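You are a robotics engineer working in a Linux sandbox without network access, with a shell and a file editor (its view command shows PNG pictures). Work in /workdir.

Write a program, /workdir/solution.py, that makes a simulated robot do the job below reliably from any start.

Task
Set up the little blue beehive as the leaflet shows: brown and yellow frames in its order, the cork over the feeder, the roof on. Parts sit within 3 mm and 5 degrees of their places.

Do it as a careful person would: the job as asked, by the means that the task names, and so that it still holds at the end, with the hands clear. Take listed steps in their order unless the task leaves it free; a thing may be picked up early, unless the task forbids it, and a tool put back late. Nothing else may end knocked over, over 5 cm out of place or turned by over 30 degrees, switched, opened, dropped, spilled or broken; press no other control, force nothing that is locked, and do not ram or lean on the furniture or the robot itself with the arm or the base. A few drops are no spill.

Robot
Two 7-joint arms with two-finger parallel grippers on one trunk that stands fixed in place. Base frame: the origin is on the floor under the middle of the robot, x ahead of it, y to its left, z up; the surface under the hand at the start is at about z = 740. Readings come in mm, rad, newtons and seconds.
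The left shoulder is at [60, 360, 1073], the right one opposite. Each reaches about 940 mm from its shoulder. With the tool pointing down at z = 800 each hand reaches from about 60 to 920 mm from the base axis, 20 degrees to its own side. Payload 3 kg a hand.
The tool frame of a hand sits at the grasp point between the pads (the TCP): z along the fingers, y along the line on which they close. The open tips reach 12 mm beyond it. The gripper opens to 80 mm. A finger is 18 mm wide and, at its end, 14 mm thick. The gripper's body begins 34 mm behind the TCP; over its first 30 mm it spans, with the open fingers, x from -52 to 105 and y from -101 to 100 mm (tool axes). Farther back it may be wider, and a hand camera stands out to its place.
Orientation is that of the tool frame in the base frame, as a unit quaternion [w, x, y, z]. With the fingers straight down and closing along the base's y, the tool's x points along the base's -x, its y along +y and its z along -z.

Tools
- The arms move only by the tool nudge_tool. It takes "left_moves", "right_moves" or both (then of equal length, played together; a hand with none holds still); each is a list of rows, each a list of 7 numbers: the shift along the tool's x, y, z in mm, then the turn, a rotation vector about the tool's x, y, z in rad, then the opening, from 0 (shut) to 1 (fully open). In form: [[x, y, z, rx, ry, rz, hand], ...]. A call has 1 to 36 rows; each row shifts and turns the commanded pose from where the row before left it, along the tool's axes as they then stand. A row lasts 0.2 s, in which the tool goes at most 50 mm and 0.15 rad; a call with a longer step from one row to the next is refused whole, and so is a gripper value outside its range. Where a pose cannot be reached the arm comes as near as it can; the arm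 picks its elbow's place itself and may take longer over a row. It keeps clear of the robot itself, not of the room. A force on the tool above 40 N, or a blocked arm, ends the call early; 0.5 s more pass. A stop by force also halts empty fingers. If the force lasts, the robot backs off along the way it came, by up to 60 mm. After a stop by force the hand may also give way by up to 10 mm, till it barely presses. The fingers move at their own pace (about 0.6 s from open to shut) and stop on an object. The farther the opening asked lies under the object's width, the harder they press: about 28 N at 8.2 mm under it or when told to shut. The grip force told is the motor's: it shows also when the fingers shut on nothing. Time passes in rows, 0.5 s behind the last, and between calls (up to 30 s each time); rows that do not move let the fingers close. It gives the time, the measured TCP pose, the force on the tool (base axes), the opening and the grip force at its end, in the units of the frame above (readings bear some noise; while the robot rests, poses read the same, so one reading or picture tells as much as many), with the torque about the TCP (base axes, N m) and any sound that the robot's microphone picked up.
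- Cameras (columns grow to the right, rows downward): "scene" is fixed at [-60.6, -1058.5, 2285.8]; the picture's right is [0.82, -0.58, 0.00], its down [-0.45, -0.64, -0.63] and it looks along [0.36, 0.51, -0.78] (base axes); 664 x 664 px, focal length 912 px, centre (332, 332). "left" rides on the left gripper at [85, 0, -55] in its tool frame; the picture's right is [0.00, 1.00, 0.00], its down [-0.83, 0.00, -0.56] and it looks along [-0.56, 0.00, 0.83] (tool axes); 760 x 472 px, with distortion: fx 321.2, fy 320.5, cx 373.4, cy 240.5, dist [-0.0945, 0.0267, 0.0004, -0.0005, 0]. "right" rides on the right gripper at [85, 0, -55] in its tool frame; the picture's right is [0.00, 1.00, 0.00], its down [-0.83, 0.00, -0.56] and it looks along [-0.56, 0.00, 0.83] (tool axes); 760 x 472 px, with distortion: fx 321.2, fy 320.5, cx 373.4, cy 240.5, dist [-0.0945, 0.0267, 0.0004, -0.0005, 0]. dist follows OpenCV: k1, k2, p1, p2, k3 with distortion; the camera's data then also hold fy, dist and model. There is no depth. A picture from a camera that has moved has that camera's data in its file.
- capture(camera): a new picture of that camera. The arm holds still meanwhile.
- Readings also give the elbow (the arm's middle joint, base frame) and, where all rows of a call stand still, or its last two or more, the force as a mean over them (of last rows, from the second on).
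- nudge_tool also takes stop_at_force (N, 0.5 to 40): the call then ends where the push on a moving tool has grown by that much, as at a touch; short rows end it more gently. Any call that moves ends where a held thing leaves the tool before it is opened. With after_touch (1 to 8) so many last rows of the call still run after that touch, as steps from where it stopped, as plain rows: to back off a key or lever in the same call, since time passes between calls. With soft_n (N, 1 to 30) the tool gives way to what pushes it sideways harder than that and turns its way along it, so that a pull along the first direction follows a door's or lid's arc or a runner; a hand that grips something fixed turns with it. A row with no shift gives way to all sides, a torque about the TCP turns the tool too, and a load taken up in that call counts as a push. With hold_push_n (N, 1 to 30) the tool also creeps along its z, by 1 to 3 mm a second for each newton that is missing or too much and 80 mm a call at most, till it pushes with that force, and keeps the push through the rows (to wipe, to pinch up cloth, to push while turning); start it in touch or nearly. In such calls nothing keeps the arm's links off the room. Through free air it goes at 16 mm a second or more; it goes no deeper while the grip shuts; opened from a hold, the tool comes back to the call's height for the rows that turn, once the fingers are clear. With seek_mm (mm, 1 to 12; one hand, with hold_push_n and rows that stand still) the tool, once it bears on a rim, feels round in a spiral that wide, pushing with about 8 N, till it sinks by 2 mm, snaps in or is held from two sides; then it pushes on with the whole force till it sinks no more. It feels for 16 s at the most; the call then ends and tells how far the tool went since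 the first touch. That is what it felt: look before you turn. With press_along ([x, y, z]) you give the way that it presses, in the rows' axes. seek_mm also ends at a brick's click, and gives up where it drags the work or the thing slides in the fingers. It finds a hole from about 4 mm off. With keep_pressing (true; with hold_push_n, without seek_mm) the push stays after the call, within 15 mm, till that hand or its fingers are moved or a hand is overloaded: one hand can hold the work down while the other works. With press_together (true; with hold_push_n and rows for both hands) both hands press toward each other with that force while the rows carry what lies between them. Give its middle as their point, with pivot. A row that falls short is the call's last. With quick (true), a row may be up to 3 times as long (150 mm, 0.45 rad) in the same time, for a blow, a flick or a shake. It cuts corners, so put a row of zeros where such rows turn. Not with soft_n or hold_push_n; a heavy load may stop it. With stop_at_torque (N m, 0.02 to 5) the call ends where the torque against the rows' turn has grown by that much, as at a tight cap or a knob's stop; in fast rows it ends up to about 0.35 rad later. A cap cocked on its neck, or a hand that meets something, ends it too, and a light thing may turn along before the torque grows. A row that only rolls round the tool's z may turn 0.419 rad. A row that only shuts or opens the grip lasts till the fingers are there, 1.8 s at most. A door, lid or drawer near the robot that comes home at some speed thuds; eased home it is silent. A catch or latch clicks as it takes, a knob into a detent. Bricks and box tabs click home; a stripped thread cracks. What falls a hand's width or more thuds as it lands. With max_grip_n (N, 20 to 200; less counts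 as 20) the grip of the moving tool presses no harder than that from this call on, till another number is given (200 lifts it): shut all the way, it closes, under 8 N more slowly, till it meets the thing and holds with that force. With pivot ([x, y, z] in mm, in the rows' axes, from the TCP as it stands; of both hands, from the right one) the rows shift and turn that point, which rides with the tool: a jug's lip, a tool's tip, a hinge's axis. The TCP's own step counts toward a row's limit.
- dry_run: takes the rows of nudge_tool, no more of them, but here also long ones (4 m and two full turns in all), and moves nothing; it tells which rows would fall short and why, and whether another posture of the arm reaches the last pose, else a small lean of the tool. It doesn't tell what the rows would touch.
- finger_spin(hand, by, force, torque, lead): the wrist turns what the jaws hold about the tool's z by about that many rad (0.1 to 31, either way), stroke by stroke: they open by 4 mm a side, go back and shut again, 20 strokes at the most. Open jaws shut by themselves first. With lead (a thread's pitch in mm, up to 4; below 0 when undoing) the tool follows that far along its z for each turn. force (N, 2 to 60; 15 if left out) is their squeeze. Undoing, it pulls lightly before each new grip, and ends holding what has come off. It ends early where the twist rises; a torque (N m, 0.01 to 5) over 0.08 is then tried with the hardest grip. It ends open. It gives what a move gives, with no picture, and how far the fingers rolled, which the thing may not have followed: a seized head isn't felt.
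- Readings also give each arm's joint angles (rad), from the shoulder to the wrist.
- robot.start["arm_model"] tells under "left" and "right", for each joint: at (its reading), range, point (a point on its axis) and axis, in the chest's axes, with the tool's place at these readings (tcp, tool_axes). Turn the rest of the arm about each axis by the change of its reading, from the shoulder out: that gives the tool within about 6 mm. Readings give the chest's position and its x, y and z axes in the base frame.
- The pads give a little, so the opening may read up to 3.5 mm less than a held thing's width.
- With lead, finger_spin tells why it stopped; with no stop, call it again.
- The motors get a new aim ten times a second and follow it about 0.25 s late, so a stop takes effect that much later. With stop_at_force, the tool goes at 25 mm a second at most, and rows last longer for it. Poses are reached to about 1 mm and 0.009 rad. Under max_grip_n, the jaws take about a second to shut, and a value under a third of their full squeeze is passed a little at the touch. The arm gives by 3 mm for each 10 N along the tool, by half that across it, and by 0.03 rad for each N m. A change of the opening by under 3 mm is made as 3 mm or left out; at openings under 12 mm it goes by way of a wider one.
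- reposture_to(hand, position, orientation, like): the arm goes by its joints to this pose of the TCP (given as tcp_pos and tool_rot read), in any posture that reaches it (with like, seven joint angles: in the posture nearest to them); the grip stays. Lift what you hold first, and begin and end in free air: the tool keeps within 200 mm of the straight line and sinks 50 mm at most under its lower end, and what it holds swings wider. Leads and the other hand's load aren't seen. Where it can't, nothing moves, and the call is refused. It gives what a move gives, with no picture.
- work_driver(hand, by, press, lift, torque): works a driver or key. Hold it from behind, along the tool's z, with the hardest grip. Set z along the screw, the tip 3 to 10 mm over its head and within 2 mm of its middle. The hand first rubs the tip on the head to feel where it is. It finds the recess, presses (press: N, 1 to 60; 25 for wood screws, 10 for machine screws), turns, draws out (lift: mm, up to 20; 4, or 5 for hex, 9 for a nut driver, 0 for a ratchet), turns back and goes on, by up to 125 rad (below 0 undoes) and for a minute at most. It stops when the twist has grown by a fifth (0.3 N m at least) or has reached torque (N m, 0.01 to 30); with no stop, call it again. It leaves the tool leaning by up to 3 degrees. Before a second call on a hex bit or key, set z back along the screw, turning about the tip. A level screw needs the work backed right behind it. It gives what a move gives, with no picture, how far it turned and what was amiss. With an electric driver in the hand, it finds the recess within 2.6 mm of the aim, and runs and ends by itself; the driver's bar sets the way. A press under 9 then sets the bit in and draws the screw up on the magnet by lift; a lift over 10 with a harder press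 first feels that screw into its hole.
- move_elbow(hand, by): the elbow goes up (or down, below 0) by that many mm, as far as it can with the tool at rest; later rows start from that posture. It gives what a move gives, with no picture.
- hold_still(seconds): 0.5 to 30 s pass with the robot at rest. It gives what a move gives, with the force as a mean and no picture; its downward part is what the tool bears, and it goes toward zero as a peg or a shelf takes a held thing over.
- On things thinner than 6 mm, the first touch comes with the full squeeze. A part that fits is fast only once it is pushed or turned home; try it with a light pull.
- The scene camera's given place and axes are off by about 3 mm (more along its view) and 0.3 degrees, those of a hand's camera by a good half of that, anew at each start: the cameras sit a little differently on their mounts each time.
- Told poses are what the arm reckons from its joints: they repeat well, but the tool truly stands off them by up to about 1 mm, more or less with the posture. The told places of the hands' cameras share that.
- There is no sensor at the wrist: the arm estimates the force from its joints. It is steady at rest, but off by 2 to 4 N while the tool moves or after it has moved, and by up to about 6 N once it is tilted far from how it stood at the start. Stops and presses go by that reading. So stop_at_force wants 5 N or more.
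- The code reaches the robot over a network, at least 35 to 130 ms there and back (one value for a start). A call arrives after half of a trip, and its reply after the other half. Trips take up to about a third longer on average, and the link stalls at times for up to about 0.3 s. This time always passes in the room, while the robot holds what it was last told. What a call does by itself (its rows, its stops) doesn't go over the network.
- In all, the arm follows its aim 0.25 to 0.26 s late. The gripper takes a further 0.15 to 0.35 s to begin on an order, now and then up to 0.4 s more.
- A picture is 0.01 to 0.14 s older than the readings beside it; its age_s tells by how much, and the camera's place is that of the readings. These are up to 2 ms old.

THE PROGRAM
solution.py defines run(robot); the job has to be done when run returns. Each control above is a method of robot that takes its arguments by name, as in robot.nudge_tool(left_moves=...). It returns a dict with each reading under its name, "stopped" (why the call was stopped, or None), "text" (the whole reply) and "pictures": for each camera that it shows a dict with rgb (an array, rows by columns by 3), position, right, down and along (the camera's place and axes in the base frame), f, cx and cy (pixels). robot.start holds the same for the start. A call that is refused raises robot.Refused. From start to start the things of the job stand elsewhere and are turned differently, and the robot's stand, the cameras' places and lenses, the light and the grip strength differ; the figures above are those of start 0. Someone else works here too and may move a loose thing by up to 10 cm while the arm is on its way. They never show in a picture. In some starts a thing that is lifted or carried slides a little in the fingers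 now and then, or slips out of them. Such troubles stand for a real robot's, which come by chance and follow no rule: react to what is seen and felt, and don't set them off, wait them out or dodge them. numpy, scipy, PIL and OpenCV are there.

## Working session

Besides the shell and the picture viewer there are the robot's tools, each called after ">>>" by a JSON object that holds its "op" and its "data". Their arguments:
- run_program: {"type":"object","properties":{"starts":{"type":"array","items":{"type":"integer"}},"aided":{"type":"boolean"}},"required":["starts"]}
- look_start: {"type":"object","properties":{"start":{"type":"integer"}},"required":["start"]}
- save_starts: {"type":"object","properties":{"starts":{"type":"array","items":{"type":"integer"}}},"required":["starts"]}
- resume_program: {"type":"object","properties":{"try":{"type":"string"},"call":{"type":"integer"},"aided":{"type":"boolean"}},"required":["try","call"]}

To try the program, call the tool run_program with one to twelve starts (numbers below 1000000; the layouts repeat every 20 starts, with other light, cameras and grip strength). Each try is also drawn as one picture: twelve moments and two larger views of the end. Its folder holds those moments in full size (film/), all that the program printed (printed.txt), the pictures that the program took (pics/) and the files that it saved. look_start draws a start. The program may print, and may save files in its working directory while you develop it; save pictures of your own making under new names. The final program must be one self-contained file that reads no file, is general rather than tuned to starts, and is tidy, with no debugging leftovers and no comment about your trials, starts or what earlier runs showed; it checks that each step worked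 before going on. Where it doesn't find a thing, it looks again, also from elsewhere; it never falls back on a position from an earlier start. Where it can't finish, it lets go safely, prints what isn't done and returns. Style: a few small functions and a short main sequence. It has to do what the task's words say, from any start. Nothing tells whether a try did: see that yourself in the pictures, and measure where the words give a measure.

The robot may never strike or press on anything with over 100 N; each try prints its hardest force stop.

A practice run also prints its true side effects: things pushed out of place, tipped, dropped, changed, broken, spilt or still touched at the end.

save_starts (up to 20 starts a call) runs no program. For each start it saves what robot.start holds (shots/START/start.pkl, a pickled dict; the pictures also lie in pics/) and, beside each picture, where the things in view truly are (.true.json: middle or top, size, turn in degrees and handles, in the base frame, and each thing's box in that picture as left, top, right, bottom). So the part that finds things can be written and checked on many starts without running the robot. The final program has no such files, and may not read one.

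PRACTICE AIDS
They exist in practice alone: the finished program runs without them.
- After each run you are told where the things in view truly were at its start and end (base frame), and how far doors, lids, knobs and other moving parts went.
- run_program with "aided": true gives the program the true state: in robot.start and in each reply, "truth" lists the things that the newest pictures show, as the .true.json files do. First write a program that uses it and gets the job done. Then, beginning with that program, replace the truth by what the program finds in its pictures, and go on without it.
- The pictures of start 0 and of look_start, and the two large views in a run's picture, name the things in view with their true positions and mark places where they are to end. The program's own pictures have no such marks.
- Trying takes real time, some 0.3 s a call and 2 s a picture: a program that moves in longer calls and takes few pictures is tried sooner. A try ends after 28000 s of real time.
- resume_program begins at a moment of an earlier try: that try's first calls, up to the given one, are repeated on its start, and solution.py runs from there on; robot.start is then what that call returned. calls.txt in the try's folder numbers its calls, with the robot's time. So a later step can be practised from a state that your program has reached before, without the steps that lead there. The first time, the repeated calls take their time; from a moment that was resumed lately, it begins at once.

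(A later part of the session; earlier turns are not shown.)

View /workdir/pics/m0.png

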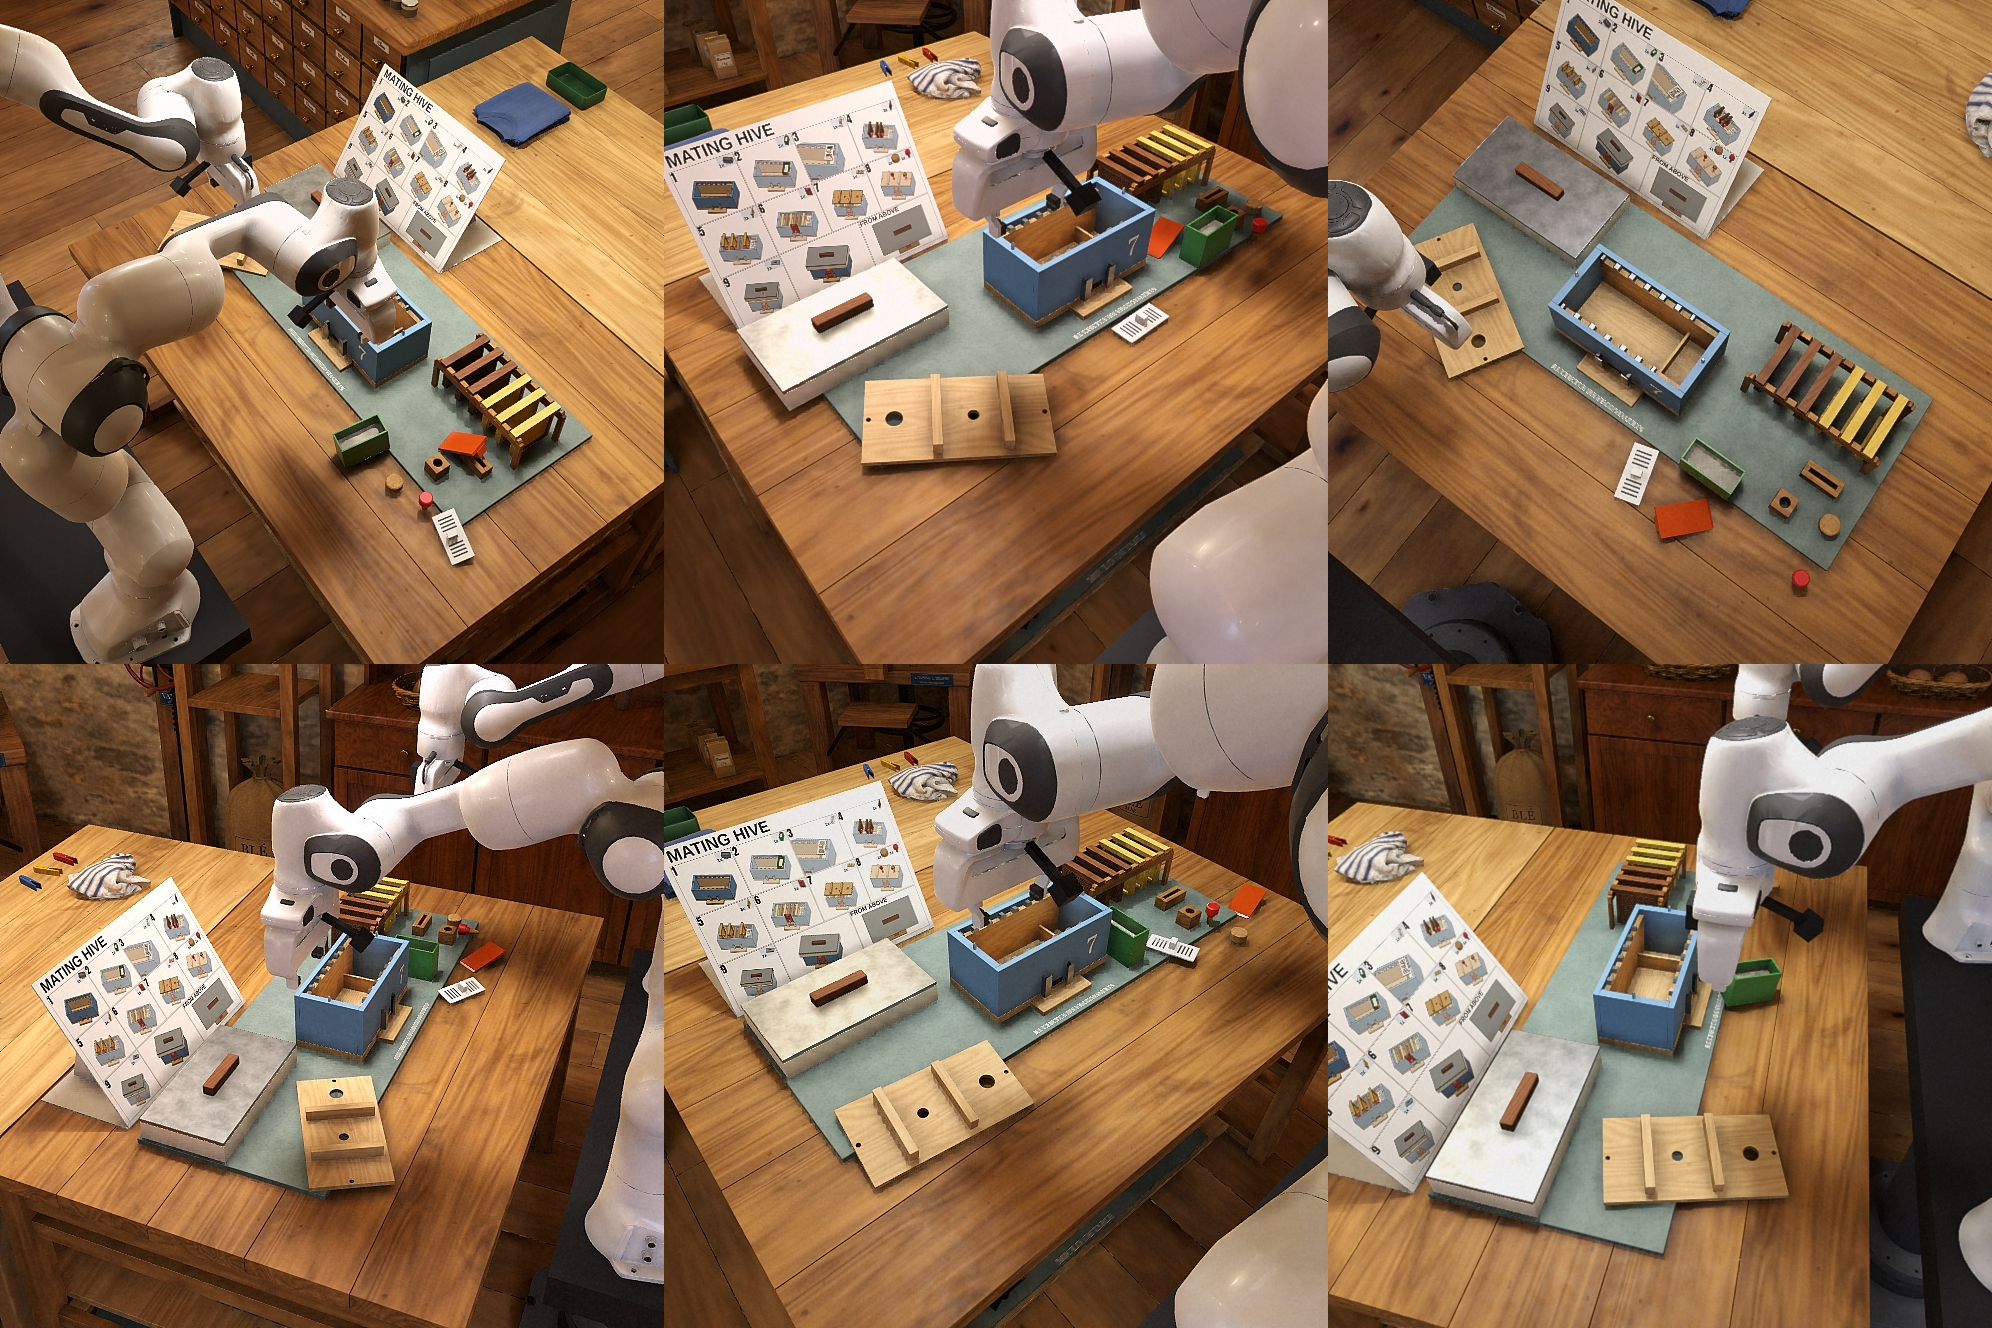

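View /workdir/pics/m6.png

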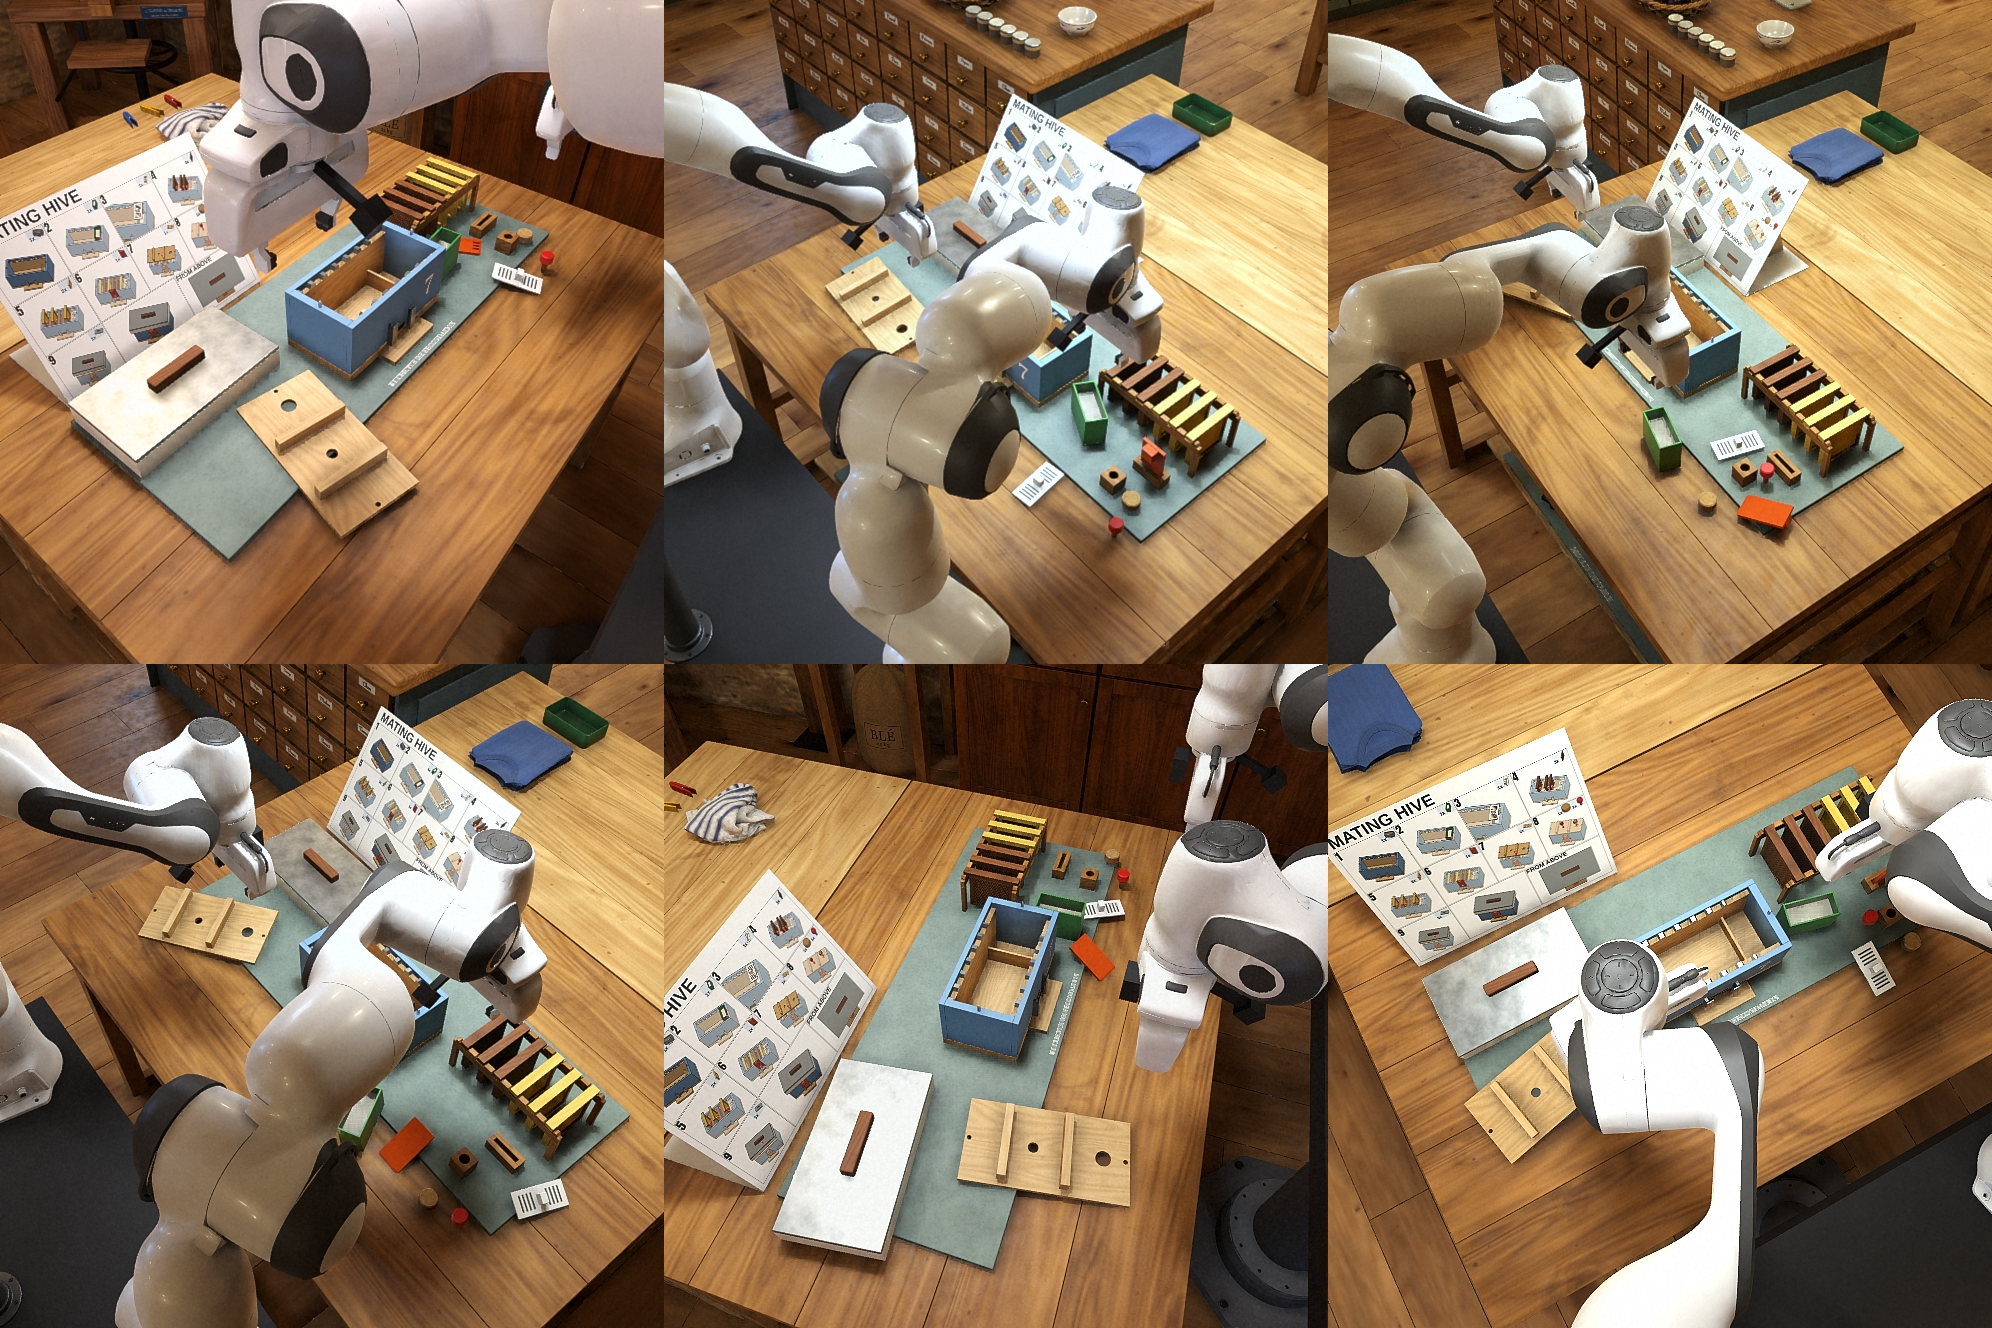

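View /workdir/pics/m12.png

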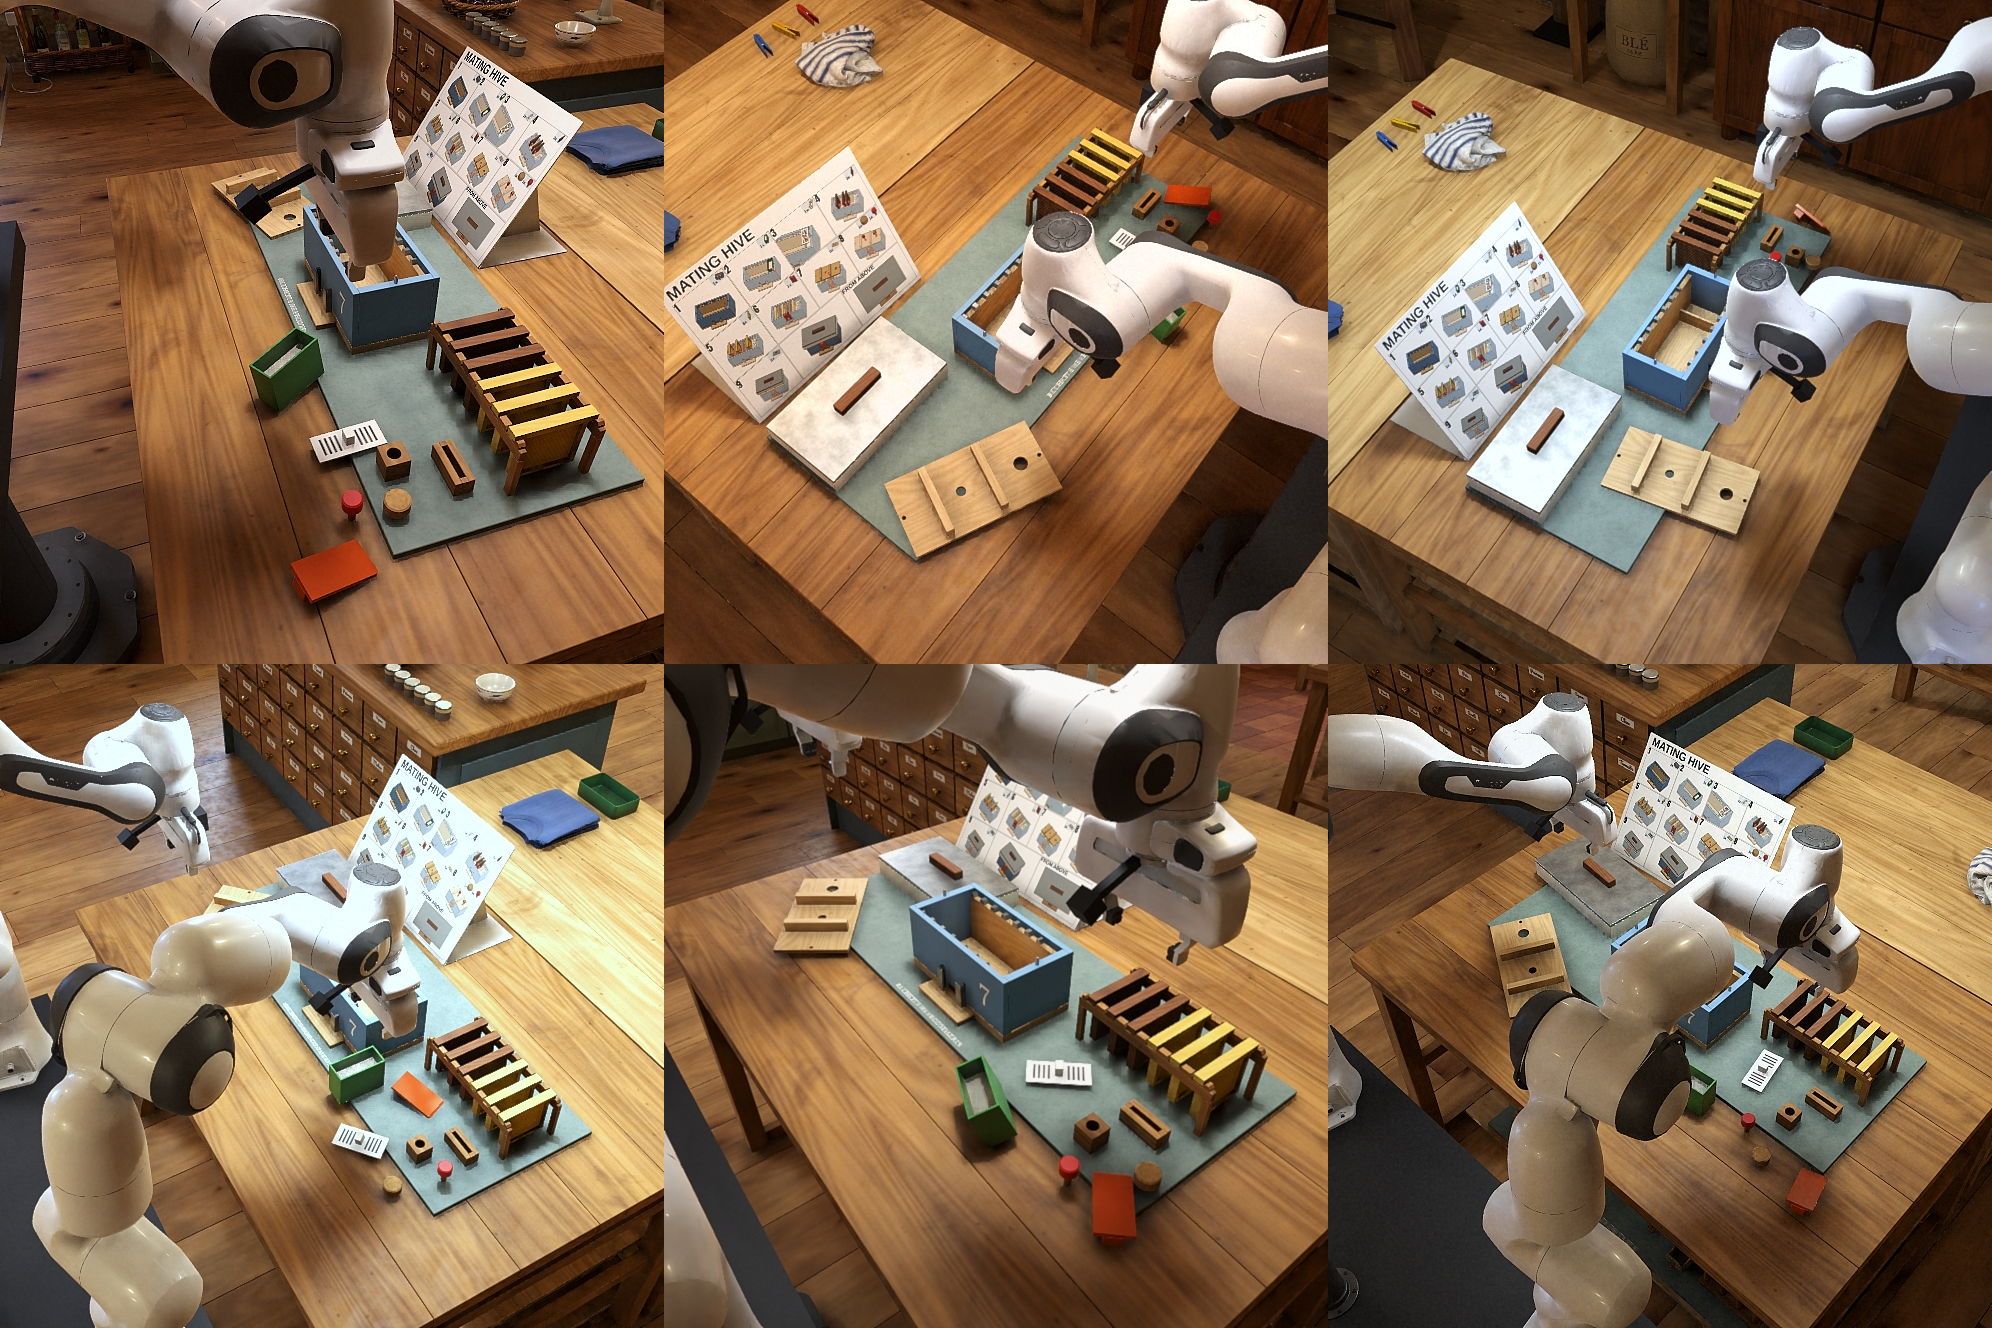

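```bash
cd /workdir; mkdir -p dev; cat > dev/truth.py <<'E'
import json
def things(i):
    seen={}
    for c in ['scene','left','right']:
        for t in json.load(open(f'/workdir/shots/{i}/pics/000_{c}.true.json'))['things']:
            seen[(t['name'],tuple(t['centre']))]=t
    return [seen[k] for k in sorted(seen)]
if __name__=='__main__':
    import pickle
    T=[things(i) for i in range(20)]
    for n in sorted({t['name'] for x in T for t in x}):
        print(n)
        for i,x in enumerate(T):
            ts=[t for t in x if t['name']==n]
            if 'frame' in n: print('  ',i,[tuple(map(int,t['centre'][:2])) for t in ts]); continue
            for t in ts: print('  ',i,*map(int,t['centre']),'yaw',int(t['yaw']),'tilt',t['tilt'],{k:v for k,v in t.items() if k not in ('name','centre','size','yaw','tilt','box','foot_top_z')} or '')
    for i in range(20):
        s=pickle.load(open(f'/workdir/shots/{i}/start.pkl','rb'))
        print(i,s['left_tcp_pos'],s['right_tcp_pos'],s['chest position'],s['chest axes'][0],s['pictures']['scene']['position'],s['pictures']['left']['f'],s['pictures']['left']['rgb'].shape)
E
python3 dev/truth.py
```

```text
brown comb frame
   0 [(795, -385), (795, -345), (795, -305)]
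   1 [(745, -285), (745, -245), (745, -205)]
   2 [(845, -285), (845, -245), (845, -205)]
   3 [(745, -285), (745, -245), (745, -205)]
   4 [(795, -235), (795, -195), (795, -155)]
   5 [(745, -285), (745, -245), (745, -205)]
   6 [(795, -335), (795, -295), (795, -255)]
   7 [(745, -185), (745, -145), (745, -105)]
   8 [(845, -285), (845, -245), (845, -205)]
   9 [(745, -235), (745, -195), (745, -155)]
   10 [(845, -335), (845, -295), (845, -255)]
   11 [(745, -335), (745, -295), (745, -255)]
   12 [(845, -285), (845, -245), (845, -205)]
   13 [(795, -185), (795, -145), (795, -105)]
   14 [(795, -235), (795, -195), (795, -155)]
   15 [(795, -185), (795, -145), (795, -105)]
   16 [(745, -285), (745, -245), (745, -205)]
   17 [(795, -285), (795, -245), (795, -205)]
   18 [(795, -385), (795, -345), (795, -305)]
   19 [(745, -285), (745, -245), (745, -205)]
cork bung
   0 532 -420 752 yaw 65 tilt 0 
   1 565 -415 764 yaw -90 tilt 0 
   2 680 -423 764 yaw -16 tilt 0 
   3 570 -417 764 yaw -84 tilt 0 
   4 523 -341 752 yaw -160 tilt 0 
   5 474 -438 752 yaw -91 tilt 0 
   6 599 -441 764 yaw 167 tilt 0 
   7 559 -297 764 yaw -25 tilt 0 
   8 576 -351 752 yaw -168 tilt 0 
   9 479 -303 752 yaw -31 tilt 0 
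   10 632 -487 764 yaw -79 tilt 0 
   11 502 -412 752 yaw 135 tilt 0 
   12 646 -405 764 yaw -18 tilt 0 
   13 540 -249 752 yaw 161 tilt 0 
   14 573 -300 764 yaw 7 tilt 0 
   15 537 -280 752 yaw -170 tilt 0 
   16 575 -437 764 yaw 154 tilt 0 
   17 519 -357 752 yaw -80 tilt 0 
   18 557 -516 754 yaw 15 tilt 11 
   19 595 -438 764 yaw 16 tilt 0 
crown board
   0 594 313 767 yaw 127 tilt 0 
   1 517 352 767 yaw 57 tilt 5 
   2 633 316 767 yaw -120 tilt 0 
   3 551 331 767 yaw -61 tilt 0 
   4 556 377 765 yaw -96 tilt 7 
   5 512 330 766 yaw -161 tilt 4 
   6 589 219 767 yaw -14 tilt 0 
   7 517 415 767 yaw -95 tilt 8 
   8 643 309 767 yaw 119 tilt 0 
   9 521 432 767 yaw -57 tilt 5 
   10 592 235 765 yaw -170 tilt 4 
   11 591 315 767 yaw -77 tilt 0 
   12 675 385 767 yaw -74 tilt 0 
   13 578 426 767 yaw -115 tilt 0 
   14 575 322 767 yaw -173 tilt 0 
   15 581 483 767 yaw -138 tilt 0 
   16 529 391 767 yaw 54 tilt 0 
   17 553 311 766 yaw 59 tilt 5 
   18 556 215 766 yaw 115 tilt 5 
   19 527 378 767 yaw -19 tilt 0 
entrance gate
   0 683 -442 773 yaw 15 tilt 54 
   1 614 -195 757 yaw 13 tilt 75 
   2 552 -227 745 yaw -133 tilt 75 
   3 470 -306 745 yaw -34 tilt 75 
   4 585 -461 745 yaw 13 tilt 75 
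   5 592 -453 753 yaw -174 tilt 65 
   6 695 -343 763 yaw -63 tilt 90 
   7 624 -275 797 yaw -90 tilt 4 
   8 644 -433 757 yaw 27 tilt 75 
   9 516 -208 753 yaw 90 tilt 65 
   10 613 -181 753 yaw 66 tilt 65 
   11 624 -425 797 yaw -90 tilt 4 
   12 548 -457 745 yaw -77 tilt 75 
   13 629 -348 757 yaw -71 tilt 75 
   14 630 -427 757 yaw 67 tilt 90 
   15 681 -137 757 yaw -158 tilt 75 
   16 517 -436 750 yaw -43 tilt 86 
   17 521 -459 745 yaw -74 tilt 75 
   18 553 -319 750 yaw -173 tilt 86 
   19 479 -233 749 yaw 90 tilt 70 
feeder lid
   0 551 -568 760 yaw 162 tilt 16 
   1 491 -6 753 yaw -178 tilt 0 
   2 567 -122 753 yaw 106 tilt 0 
   3 479 -165 756 yaw 145 tilt 10 
   4 578 -200 765 yaw 112 tilt 0 
   5 580 -175 765 yaw -100 tilt 0 
   6 549 -320 761 yaw 110 tilt 11 
   7 467 -153 753 yaw -83 tilt 0 
   8 699 -281 765 yaw 76 tilt 0 
   9 625 -420 762 yaw 67 tilt 20 
   10 623 -319 765 yaw 116 tilt 0 
   11 491 -322 760 yaw -89 tilt 10 
   12 623 -289 765 yaw 92 tilt 0 
   13 645 -170 765 yaw -90 tilt 0 
   14 539 -184 755 yaw -12 tilt 10 
   15 537 -170 759 yaw -144 tilt 10 
   16 609 -229 765 yaw -131 tilt 0 
   17 670 -239 765 yaw 101 tilt 0 
   18 645 -370 765 yaw -90 tilt 0 
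   19 595 -270 765 yaw -90 tilt 0 
hive body
   0 687 -90 818 yaw -90 tilt 0 
   1 637 10 818 yaw -90 tilt 0 
   2 737 10 818 yaw -90 tilt 0 
   3 637 10 818 yaw -90 tilt 0 
   4 687 60 818 yaw -90 tilt 0 
   5 637 10 818 yaw -90 tilt 0 
   6 687 -40 818 yaw -90 tilt 0 
   7 637 110 818 yaw -90 tilt 0 
   8 737 10 818 yaw -90 tilt 0 
   9 637 60 818 yaw -90 tilt 0 
   10 737 -40 818 yaw -90 tilt 0 
   11 637 -40 818 yaw -90 tilt 0 
   12 737 10 818 yaw -90 tilt 0 
   13 687 110 818 yaw -90 tilt 0 
   14 687 60 818 yaw -90 tilt 0 
   15 687 110 818 yaw -90 tilt 0 
   16 637 10 818 yaw -90 tilt 0 
   17 687 10 818 yaw -90 tilt 0 
   18 687 -90 818 yaw -90 tilt 0 
   19 637 10 818 yaw -90 tilt 0 
hive feeder
   0 526 -324 783 yaw -101 tilt 8 
   1 541 -234 789 yaw -177 tilt 0 
   2 639 -220 789 yaw -180 tilt 0 
   3 595 -190 789 yaw -90 tilt 0 
   4 642 -114 789 yaw 88 tilt 0 
   5 480 -48 784 yaw 122 tilt 8 
   6 683 -236 789 yaw 4 tilt 0 
   7 629 -116 789 yaw 150 tilt 0 
   8 579 -199 777 yaw 165 tilt 0 
   9 479 -125 784 yaw -64 tilt 8 
   10 696 -240 789 yaw -90 tilt 0 
   11 635 -253 789 yaw -13 tilt 0 
   12 577 -154 783 yaw 119 tilt 8 
   13 525 -50 783 yaw -99 tilt 8 
   14 534 -34 784 yaw -50 tilt 9 
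   15 596 -59 789 yaw -90 tilt 0 
   16 479 -224 782 yaw -23 tilt 22 
   17 534 -166 777 yaw 5 tilt 0 
   18 624 -286 789 yaw 92 tilt 0 
   19 559 -186 789 yaw 0 tilt 0 
hive leaflet
   3 990 245 873 yaw -92 tilt 0 
hive parts board
   1 695 10 793 yaw -90 tilt 0 
   4 745 60 793 yaw -90 tilt 0 
   5 695 10 793 yaw -90 tilt 0 
   7 695 110 793 yaw -90 tilt 0 
   8 795 10 793 yaw -90 tilt 0 
   9 695 60 793 yaw -90 tilt 0 
   11 695 -40 793 yaw -90 tilt 0 
   12 795 10 793 yaw -90 tilt 0 
   13 745 110 793 yaw -90 tilt 0 
   14 745 60 793 yaw -90 tilt 0 
   15 745 110 793 yaw -90 tilt 0 
   17 745 10 793 yaw -90 tilt 0 
   19 695 10 793 yaw -90 tilt 0 
hive roof
   0 832 230 784 yaw -90 tilt 0 
   1 764 390 784 yaw -90 tilt 0 
   2 882 330 784 yaw -90 tilt 0 
   3 782 330 784 yaw -90 tilt 0 
   4 832 380 784 yaw -90 tilt 0 
   5 782 330 784 yaw -90 tilt 0 
   6 832 280 784 yaw -90 tilt 0 
   7 782 430 784 yaw -90 tilt 0 
   8 882 330 784 yaw -90 tilt 0 
   9 782 380 784 yaw -90 tilt 0 
   10 868 333 784 yaw 97 tilt 0 
   11 782 280 784 yaw -90 tilt 0 
   12 882 330 784 yaw -90 tilt 0 
   13 832 430 784 yaw -90 tilt 0 
   14 832 380 784 yaw -90 tilt 0 
   15 832 430 784 yaw -90 tilt 0 
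   16 782 330 784 yaw -90 tilt 0 
   17 825 373 784 yaw -97 tilt 0 
   18 832 230 784 yaw -90 tilt 0 
   19 782 330 784 yaw -90 tilt 0 
queen cell plug
   0 550 -490 763 yaw 83 tilt 0 
   1 513 -355 763 yaw -175 tilt 0 
   2 583 -428 763 yaw -76 tilt 0 
   3 527 -387 765 yaw -89 tilt 90 
   4 586 -328 775 yaw -113 tilt 0 
   5 531 -388 775 yaw 32 tilt 0 
   6 526 -388 763 yaw 138 tilt 0 
   7 496 -319 763 yaw -133 tilt 0 
   8 691 -376 775 yaw -170 tilt 0 
   9 492 -362 763 yaw -139 tilt 0 
   10 595 -418 763 yaw 22 tilt 0 
   11 576 -354 775 yaw -115 tilt 0 
   12 592 -393 763 yaw 107 tilt 0 
   13 554 -322 763 yaw -6 tilt 0 
   14 645 -251 775 yaw 44 tilt 0 
   15 621 -313 775 yaw -148 tilt 0 
   16 499 -373 763 yaw 113 tilt 0 
   17 550 -299 763 yaw 90 tilt 0 
   18 520 -415 763 yaw -132 tilt 0 
   19 523 -357 775 yaw 129 tilt 0 
yellow foundation frame
   0 [(795, -505), (795, -465), (795, -425)]
   1 [(745, -405), (745, -365), (745, -325)]
   2 [(845, -405), (845, -365), (845, -325)]
   3 [(745, -405), (745, -365), (745, -325)]
   4 [(795, -355), (795, -315), (795, -275)]
   5 [(745, -405), (745, -365), (745, -325)]
   6 [(795, -455), (795, -415), (795, -375)]
   7 [(745, -305), (745, -265), (745, -225)]
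   8 [(845, -405), (845, -365), (845, -325)]
   9 [(745, -355), (745, -315), (745, -275)]
   10 [(845, -455), (845, -415), (845, -375)]
   11 [(745, -455), (745, -415), (745, -375)]
   12 [(845, -405), (845, -365), (845, -325)]
   13 [(795, -305), (795, -265), (795, -225)]
   14 [(795, -355), (795, -315), (795, -275)]
   15 [(795, -305), (795, -265), (795, -225)]
   16 [(745, -405), (745, -365), (745, -325)]
   17 [(795, -405), (795, -365), (795, -325)]
   18 [(795, -505), (795, -465), (795, -425)]
   19 [(745, -405), (745, -365), (745, -325)]
yellow gift box left front earTraceback (most recent call last):
  File "/workdir/dev/truth.py", line 16, in <module>
    for t in ts: print('  ',i,*map(int,t['centre']),'yaw',int(t['yaw']),'tilt',t['tilt'],{k:v for k,v in t.items() if k not in ('name','centre','size','yaw','tilt','box','foot_top_z')} or '')
                                                              ~^^^^^^^
KeyError: 'yaw'
```

```bash
cd /workdir; cat > dev/base.py <<'E'
import numpy as np, cv2, pickle
from scipy.spatial.transform import Rotation as Rot
def A(*x): return np.array(x,float)
def unit(v): return np.asarray(v,float)/np.linalg.norm(v)
def pose(R,p):
    T=np.eye(4); T[:3,:3]=R; T[:3,3]=p; return T
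def rot(axis,deg): return Rot.from_rotvec(unit(axis)*np.radians(deg)).as_matrix()
DOWN=np.diag([-1.,1,-1])
CAM=A(85,0,-55); CALONG=unit([-0.56,0,0.83])
class Bot:
    def __init__(s,robot):
        s.r=robot; s.last=robot.start; s.open={'left':1.,'right':1.}; s.shots=[]
    def tcp(s,h):
        w,x,y,z=s.last[h+'_tool_rot']
        return pose(Rot.from_quat([x,y,z,w]).as_matrix(),s.last[h+'_tcp_pos'])
    def rows(s,h,goals,step=40,turn=0.12):
        T=s.tcp(h); out=[]
        for G in goals:
            rv=Rot.from_matrix(T[:3,:3].T@G[:3,:3]).as_rotvec(); d=G[:3,3]-T[:3,3]
            n=max(1,int(np.ceil(max(np.linalg.norm(d)/step,np.linalg.norm(rv)/turn))))
            R=T[:3,:3]
            for i in range(n):
                out.append([*map(float,R.T@d/n),*map(float,rv/n),s.open[h]]); R=R@Rot.from_rotvec(rv/n).as_matrix()
            T=G
        return out
    def move(s,h,*goals,step=40,turn=0.12,**kw):
        rows=s.rows(h,goals,step,turn)
        for i in range(0,len(rows),36):
            s.last=s.r.nudge_tool(**{h+'_moves':rows[i:i+36]},**kw)
            if s.last['stopped']: print('stopped',s.last['stopped']); break
        T=s.tcp(h); G=goals[-1]
        print(h,'at',T[:3,3].round(1),'err',(T[:3,3]-G[:3,3]).round(1),round(np.degrees(Rot.from_matrix(T[:3,:3].T@G[:3,:3]).magnitude()),2),'q',s.last[h+'_joint angles'])
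    def snap(s,c):
        s.last=s.r.capture(camera=c); p=s.last['pictures'][c]; s.shots.append(dict(p,cam=c,truth=s.last.get('truth'))); return p
def view(target,dist,yaw,pitch,off=0):
    "tool pose whose camera looks at target; pitch: tool forward tilt; off: degrees the target lies above the image centre"
    R=rot([0,0,1],yaw)@rot([0,1,0],-pitch)@DOWN
    ray=R@rot([0,1,0],off)@CALONG
    return pose(R,np.asarray(target)-dist*ray-R@CAM)
E
cat > /tmp/main.py <<'E'
def run(robot):
    b=Bot(robot)
    print(b.r.nudge_tool(left_moves=[[0,0,0,0,0,0,1]]).keys())
    L=A(975,245,875)
    b.move('left',view(L,330,0,35,12)); b.snap('left')
    up=unit([0.5,0,0.87])
    for dz in (70,0,-70):
        for dy in (140,50,-50,-140):
            b.move('left',view(L+A(0,dy,0)+up*dz,170,0,25 if dz>-50 else 15,10)); b.snap('left')
    print(b.last['text'])
    pickle.dump(b.shots,open('shots.pkl','wb'))
E
cat dev/base.py /tmp/main.py > solution.py
```

```text
(no output)
```

>>> {"op": "run_program", "data": {"starts": [3], "aided": true}}

```text
start 3: the program crashed; ended at 3 s after 3 calls; force stops 0; side effects: none; picture: runs/002_start3/film.png
truly, at the start (base frame, mm): yellow foundation frame middle [745.0, -325.0, 803.0], turned -90.0 degrees; brown comb frame middle [745.0, -205.0, 803.0], turned -90.0 degrees; yellow foundation frame middle [745.0, -365.0, 803.0], turned -90.0 degrees; brown comb frame middle [745.0, -245.0, 803.0], turned -90.0 degrees; brown comb frame middle [745.0, -285.0, 803.0], turned -90.0 degrees; yellow foundation frame middle [745.0, -405.0, 803.0], turned -90.0 degrees; hive feeder middle [595.0, -190.0, 789.0], turned -90.0 degrees; feeder lid middle [479.0, -165.0, 756.0], turned 145.0 degrees; entrance gate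 middle [470.0, -306.0, 745.0], turned -34.0 degrees; crown board middle [551.0, 331.0, 767.0], turned -61.0 degrees; queen cell plug middle [527.0, -387.0, 765.0], turned -89.0 degrees; cork bung middle [570.0, -417.0, 764.0], turned -84.0 degrees; hive roof middle [782.0, 330.0, 784.0], turned -90.0 degrees; hive body middle [637.0, 10.0, 818.0], turned -90.0 degrees; hive leaflet middle [990.0, 245.0, 873.0], turned -92.0 degrees
truly, at the end (base frame, mm): yellow foundation frame middle [745.0, -325.0, 803.0], turned -90.0 degrees; brown comb frame middle [745.0, -205.0, 803.0], turned -90.0 degrees; yellow foundation frame middle [745.0, -365.0, 803.0], turned -90.0 degrees; brown comb frame middle [745.0, -245.0, 803.0], turned -90.0 degrees; brown comb frame middle [745.0, -285.0, 803.0], turned -90.0 degrees; yellow foundation frame middle [745.0, -405.0, 803.0], turned -90.0 degrees; hive feeder middle [595.0, -190.0, 789.0], turned -90.0 degrees; feeder lid middle [479.0, -165.0, 756.0], turned 145.0 degrees; entrance gate middle [470.0, -306.0, 745.0], turned -34.0 degrees; crown board middle [551.0, 331.0, 767.0], turned -61.0 degrees; queen cell plug middle [527.0, -387.0, 765.0], turned -89.0 degrees; cork bung middle [570.0, -417.0, 764.0], turned -84.0 degrees; hive roof middle [782.0, 330.0, 784.0], turned -90.0 degrees; hive leaflet middle [990.0, 245.0, 873.0], turned -92.0 degrees; hive body middle [637.0, 10.0, 818.0], turned -90.0 degrees; hive parts board middle [695.0, 10.0, 793.0], turned -90.0 degrees
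dict_keys(['stopped', 'text', 'time', 'left_tcp_pos', 'left_tool_rot', 'left_ft_force', 'left_mean force', 'left_torque', 'left_grip_width', 'left_grip_force', 'left_joint angles', 'left_elbow', 'right_tcp_pos', 'right_tool_rot', 'right_ft_force', 'right_mean force', 'right_torque', 'right_grip_width', 'right_grip_force', 'right_joint angles', 'right_elbow', "left joints allow a turn about the tool's z of", 'chest position', 'chest axes', 'truth', 'pictures'])
left at [ 799.6  244.5 1058.5] err [ 0.2 -0.5  0.1] 0.32 q [0.194, 0.394, -0.045, 1.785, -0.204, 0.367, 0.321]
Traceback (most recent call last):
  File "solution.py", line 48, in run
    b.move('left',view(L+A(0,dy,0)+up*dz,170,0,25 if dz>-50 else 15,10)); b.snap('left')
    ~~~~~~^^^^^^^^^^^^^^^^^^^^^^^^^^^^^^^^^^^^^^^^^^^^^^^^^^^^^^^^^^^^^^
  File "solution.py", line 27, in move
    rows=s.rows(h,goals,step,turn)
  File "solution.py", line 17, in rows
    T=s.tcp(h); out=[]
  File "solution.py", line 14, in tcp
    w,x,y,z=s.last[h+'_tool_rot']
            ~~~~~~^^^^^^^^^^^^^^^
KeyError: 'left_tool_rot'
```

```bash
cd /workdir; sed -i "s/s.last=s.r.capture(camera=c); p=s.last\['pictures'\]\[c\]; s.shots.append(dict(p,cam=c,truth=s.last.get('truth')))/r=s.r.capture(camera=c); p=r['pictures'][c]; s.shots.append(dict(p,cam=c,truth=r.get('truth')))/" dev/base.py; cat dev/base.py /tmp/main.py > solution.py; ls -R runs/002_start3; cat runs/002_start3/calls.txt
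```

```text
runs/002_start3:
calls.txt
film
film.png
pics
printed.txt
solution.py

runs/002_start3/film:
00_0s.png
01_0s.png
02_0s.png
03_0s.png
04_0s.png
05_0s.png
06_3s.png
07_3s.png
08_3s.png
09_3s.png
10_3s.png
11_3s.png

runs/002_start3/pics:
000_left.json
000_left.png
000_right.json
000_right.png
000_scene.json
000_scene.png
003_left.json
003_left.png
1 0.8 s nudge_tool
2 2.7 s nudge_tool
3 2.8 s capture
```

>>> {"op": "run_program", "data": {"starts": [3], "aided": true}}

```text
start 3: the program ran to its end; ended at 16 s after 27 calls; force stops 0; side effects: none; picture: runs/003_start3/film.png
truly, at the start (base frame, mm): yellow foundation frame middle [745.0, -325.0, 803.0], turned -90.0 degrees; brown comb frame middle [745.0, -205.0, 803.0], turned -90.0 degrees; yellow foundation frame middle [745.0, -365.0, 803.0], turned -90.0 degrees; brown comb frame middle [745.0, -245.0, 803.0], turned -90.0 degrees; brown comb frame middle [745.0, -285.0, 803.0], turned -90.0 degrees; yellow foundation frame middle [745.0, -405.0, 803.0], turned -90.0 degrees; hive feeder middle [595.0, -190.0, 789.0], turned -90.0 degrees; feeder lid middle [479.0, -165.0, 756.0], turned 145.0 degrees; entrance gate middle [470.0, -306.0, 745.0], turned -34.0 degrees; crown board middle [551.0, 331.0, 767.0], turned -61.0 degrees; queen cell plug middle [527.0, -387.0, 765.0], turned -89.0 degrees; cork bung middle [570.0, -417.0, 764.0], turned -84.0 degrees; hive roof middle [782.0, 330.0, 784.0], turned -90.0 degrees; hive body middle [637.0, 10.0, 818.0], turned -90.0 degrees; hive leaflet middle [990.0, 245.0, 873.0], turned -92.0 degrees
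truly, at the end (base frame, mm): yellow foundation frame middle [745.0, -325.0, 803.0], turned -90.0 degrees; brown comb frame middle [745.0, -205.0, 803.0], turned -90.0 degrees; yellow foundation frame middle [745.0, -365.0, 803.0], turned -90.0 degrees; brown comb frame middle [745.0, -245.0, 803.0], turned -90.0 degrees; brown comb frame middle [745.0, -285.0, 803.0], turned -90.0 degrees; yellow foundation frame middle [745.0, -405.0, 803.0], turned -90.0 degrees; hive feeder middle [595.0, -190.0, 789.0], turned -90.0 degrees; feeder lid middle [479.0, -165.0, 756.0], turned 145.0 degrees; entrance gate middle [470.0, -306.0, 745.0], turned -34.0 degrees; crown board middle [551.0, 331.0, 767.0], turned -61.0 degrees; queen cell plug middle [527.0, -387.0, 765.0], turned -89.0 degrees; cork bung middle [570.0, -417.0, 764.0], turned -84.0 degrees; hive roof middle [782.0, 330.0, 784.0], turned -90.0 degrees; hive leaflet middle [990.0, 245.0, 873.0], turned -92.0 degrees; hive body middle [637.0, 10.0, 818.0], turned -90.0 degrees; hive parts board middle [695.0, 10.0, 793.0], turned -90.0 degrees
, 'right_grip_force', 'right_joint angles', 'right_elbow', "left joints allow a turn about the tool's z of", 'chest position', 'chest axes', 'truth', 'pictures'])
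left at [ 799.6  244.5 1058.5] err [ 0.2 -0.5  0.1] 0.32 q [0.194, 0.394, -0.045, 1.785, -0.204, 0.367, 0.321]
left at [ 943.4  357.4 1038.4] err [-38.4 -27.6   5.1] 2.09 q [-0.01, 1.127, 0.042, 0.532, -0.042, 1.009, 0.017]
left at [ 943.8  354.9 1038.6] err [-38.   59.9   5.3] 2.2 q [-0.002, 1.175, 0.031, 0.445, -0.035, 1.049, 0.017]
left at [ 943.9  351.9 1037.7] err [-37.9 156.9   4.4] 2.08 q [0.002, 1.178, 0.031, 0.44, -0.037, 1.049, 0.021]
left at [ 943.4  340.7 1037.4] err [-38.4 235.7   4.1] 2.08 q [0.016, 1.152, 0.026, 0.49, -0.04, 1.026, 0.038]
left at [944.6 385.  972.2] err [-2.4  0.  -0.4] 0.29 q [-0.037, 1.211, 0.019, 0.532, -0.003, 0.958, -0.038]
left at [944.5 384.5 971.9] err [-2.5 89.5 -0.7] 0.24 q [-0.037, 1.222, 0.019, 0.515, -0.005, 0.967, -0.037]
left at [943.6 309.  972. ] err [ -3.4 114.   -0.6] 0.27 q [0.063, 1.279, 0.0, 0.407, -0.028, 1.018, 0.068]
left at [941.6 286.1 971.8] err [ -5.4 181.1  -0.8] 0.27 q [0.093, 1.281, -0.007, 0.405, -0.035, 1.019, 0.099]
left at [935.8 319.6 953.6] err [  6.3 -65.4  38.3] 6.79 q [0.049, 1.257, 0.002, 0.475, -0.028, 1.031, 0.061]
left at [934.5 317.6 950.5] err [ 5.  22.6 35.2] 6.32 q [0.051, 1.258, 0.003, 0.473, -0.026, 1.038, 0.063]
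left at [932.7 307.5 947.5] err [  3.2 112.5  32.2] 5.87 q [0.063, 1.283, 0.002, 0.435, -0.024, 1.061, 0.075]
left at [931.5 295.7 944.8] err [  2.  190.7  29.5] 5.62 q [0.08, 1.26, -0.009, 0.48, -0.019, 1.044, 0.089]
time: 15.7
left_tcp_pos: [931.5, 295.7, 944.8]
left_tool_rot: [0.179, -0.001, 0.984, -0.001]
left_ft_force: [0.9, -0.8, -0.4]
left_torque: [0.32, -0.26, -0.07]
left_grip_width: 79.9
left_grip_force: 0.0
left_joint angles: [0.08, 1.26, -0.009, 0.48, -0.019, 1.044, 0.089]
left_elbow: [384.9, 334.1, 1090.8]
left hand out of reach, approached as far as the arm can: row 1 (row 1: the arm is stretched; short by 21.0 mm and 0.017 rad)
right_tcp_pos: [578.9, -235.6, 1120.0]
right_tool_rot: [0.0, -0.001, 1.0, 0.0]
right_ft_force: [0.9, 0.7, 1.2]
right_torque: [0.05, 0.23, 0.01]
right_grip_width: 79.9
right_grip_force: 0.0
right_joint angles: [0.148, -0.077, 0.084, 2.032, 0.007, 1.187, 0.229]
right_elbow: [116.0, -344.9, 1393.9]
left joints allow a turn about the tool's z of: [3.84, -2.094]
chest position: [0.1, 0.1, 1072.8]
chest axes: [[1.0, 0.0, -0.0002], [0.0, 1.0, -0.0001], [0.0002, 0.0001, 1.0]]
```

```bash
cd /workdir; ls runs/003_start3 runs/003_start3/pics; python3 - <<'E'
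import pickle,cv2,numpy as np
S=pickle.load(open('runs/003_start3/shots.pkl','rb'))
ims=[s['rgb'][::-1,::-1,::-1] for s in S]
cv2.imwrite('pics/a.png',cv2.resize(np.vstack([np.hstack([ims[0],ims[1]]),np.hstack([ims[8],ims[12]])]),None,fx=1.3,fy=1.3,interpolation=cv2.INTER_CUBIC))
E
```

```text
runs/003_start3:
calls.txt
film
film.png
pics
printed.txt
shots.pkl
solution.py

runs/003_start3/pics:
000_left.json
000_left.png
000_right.json
000_right.png
000_scene.json
000_scene.png
003_left.json
003_left.png
005_left.json
005_left.png
008_left.json
008_left.png
010_left.json
010_left.png
012_left.json
012_left.png
014_left.json
014_left.png
016_left.json
016_left.png
019_left.json
019_left.png
021_left.json
021_left.png
023_left.json
023_left.png
025_left.json
025_left.png
027_left.json
027_left.png
030_left.json
030_left.png
```

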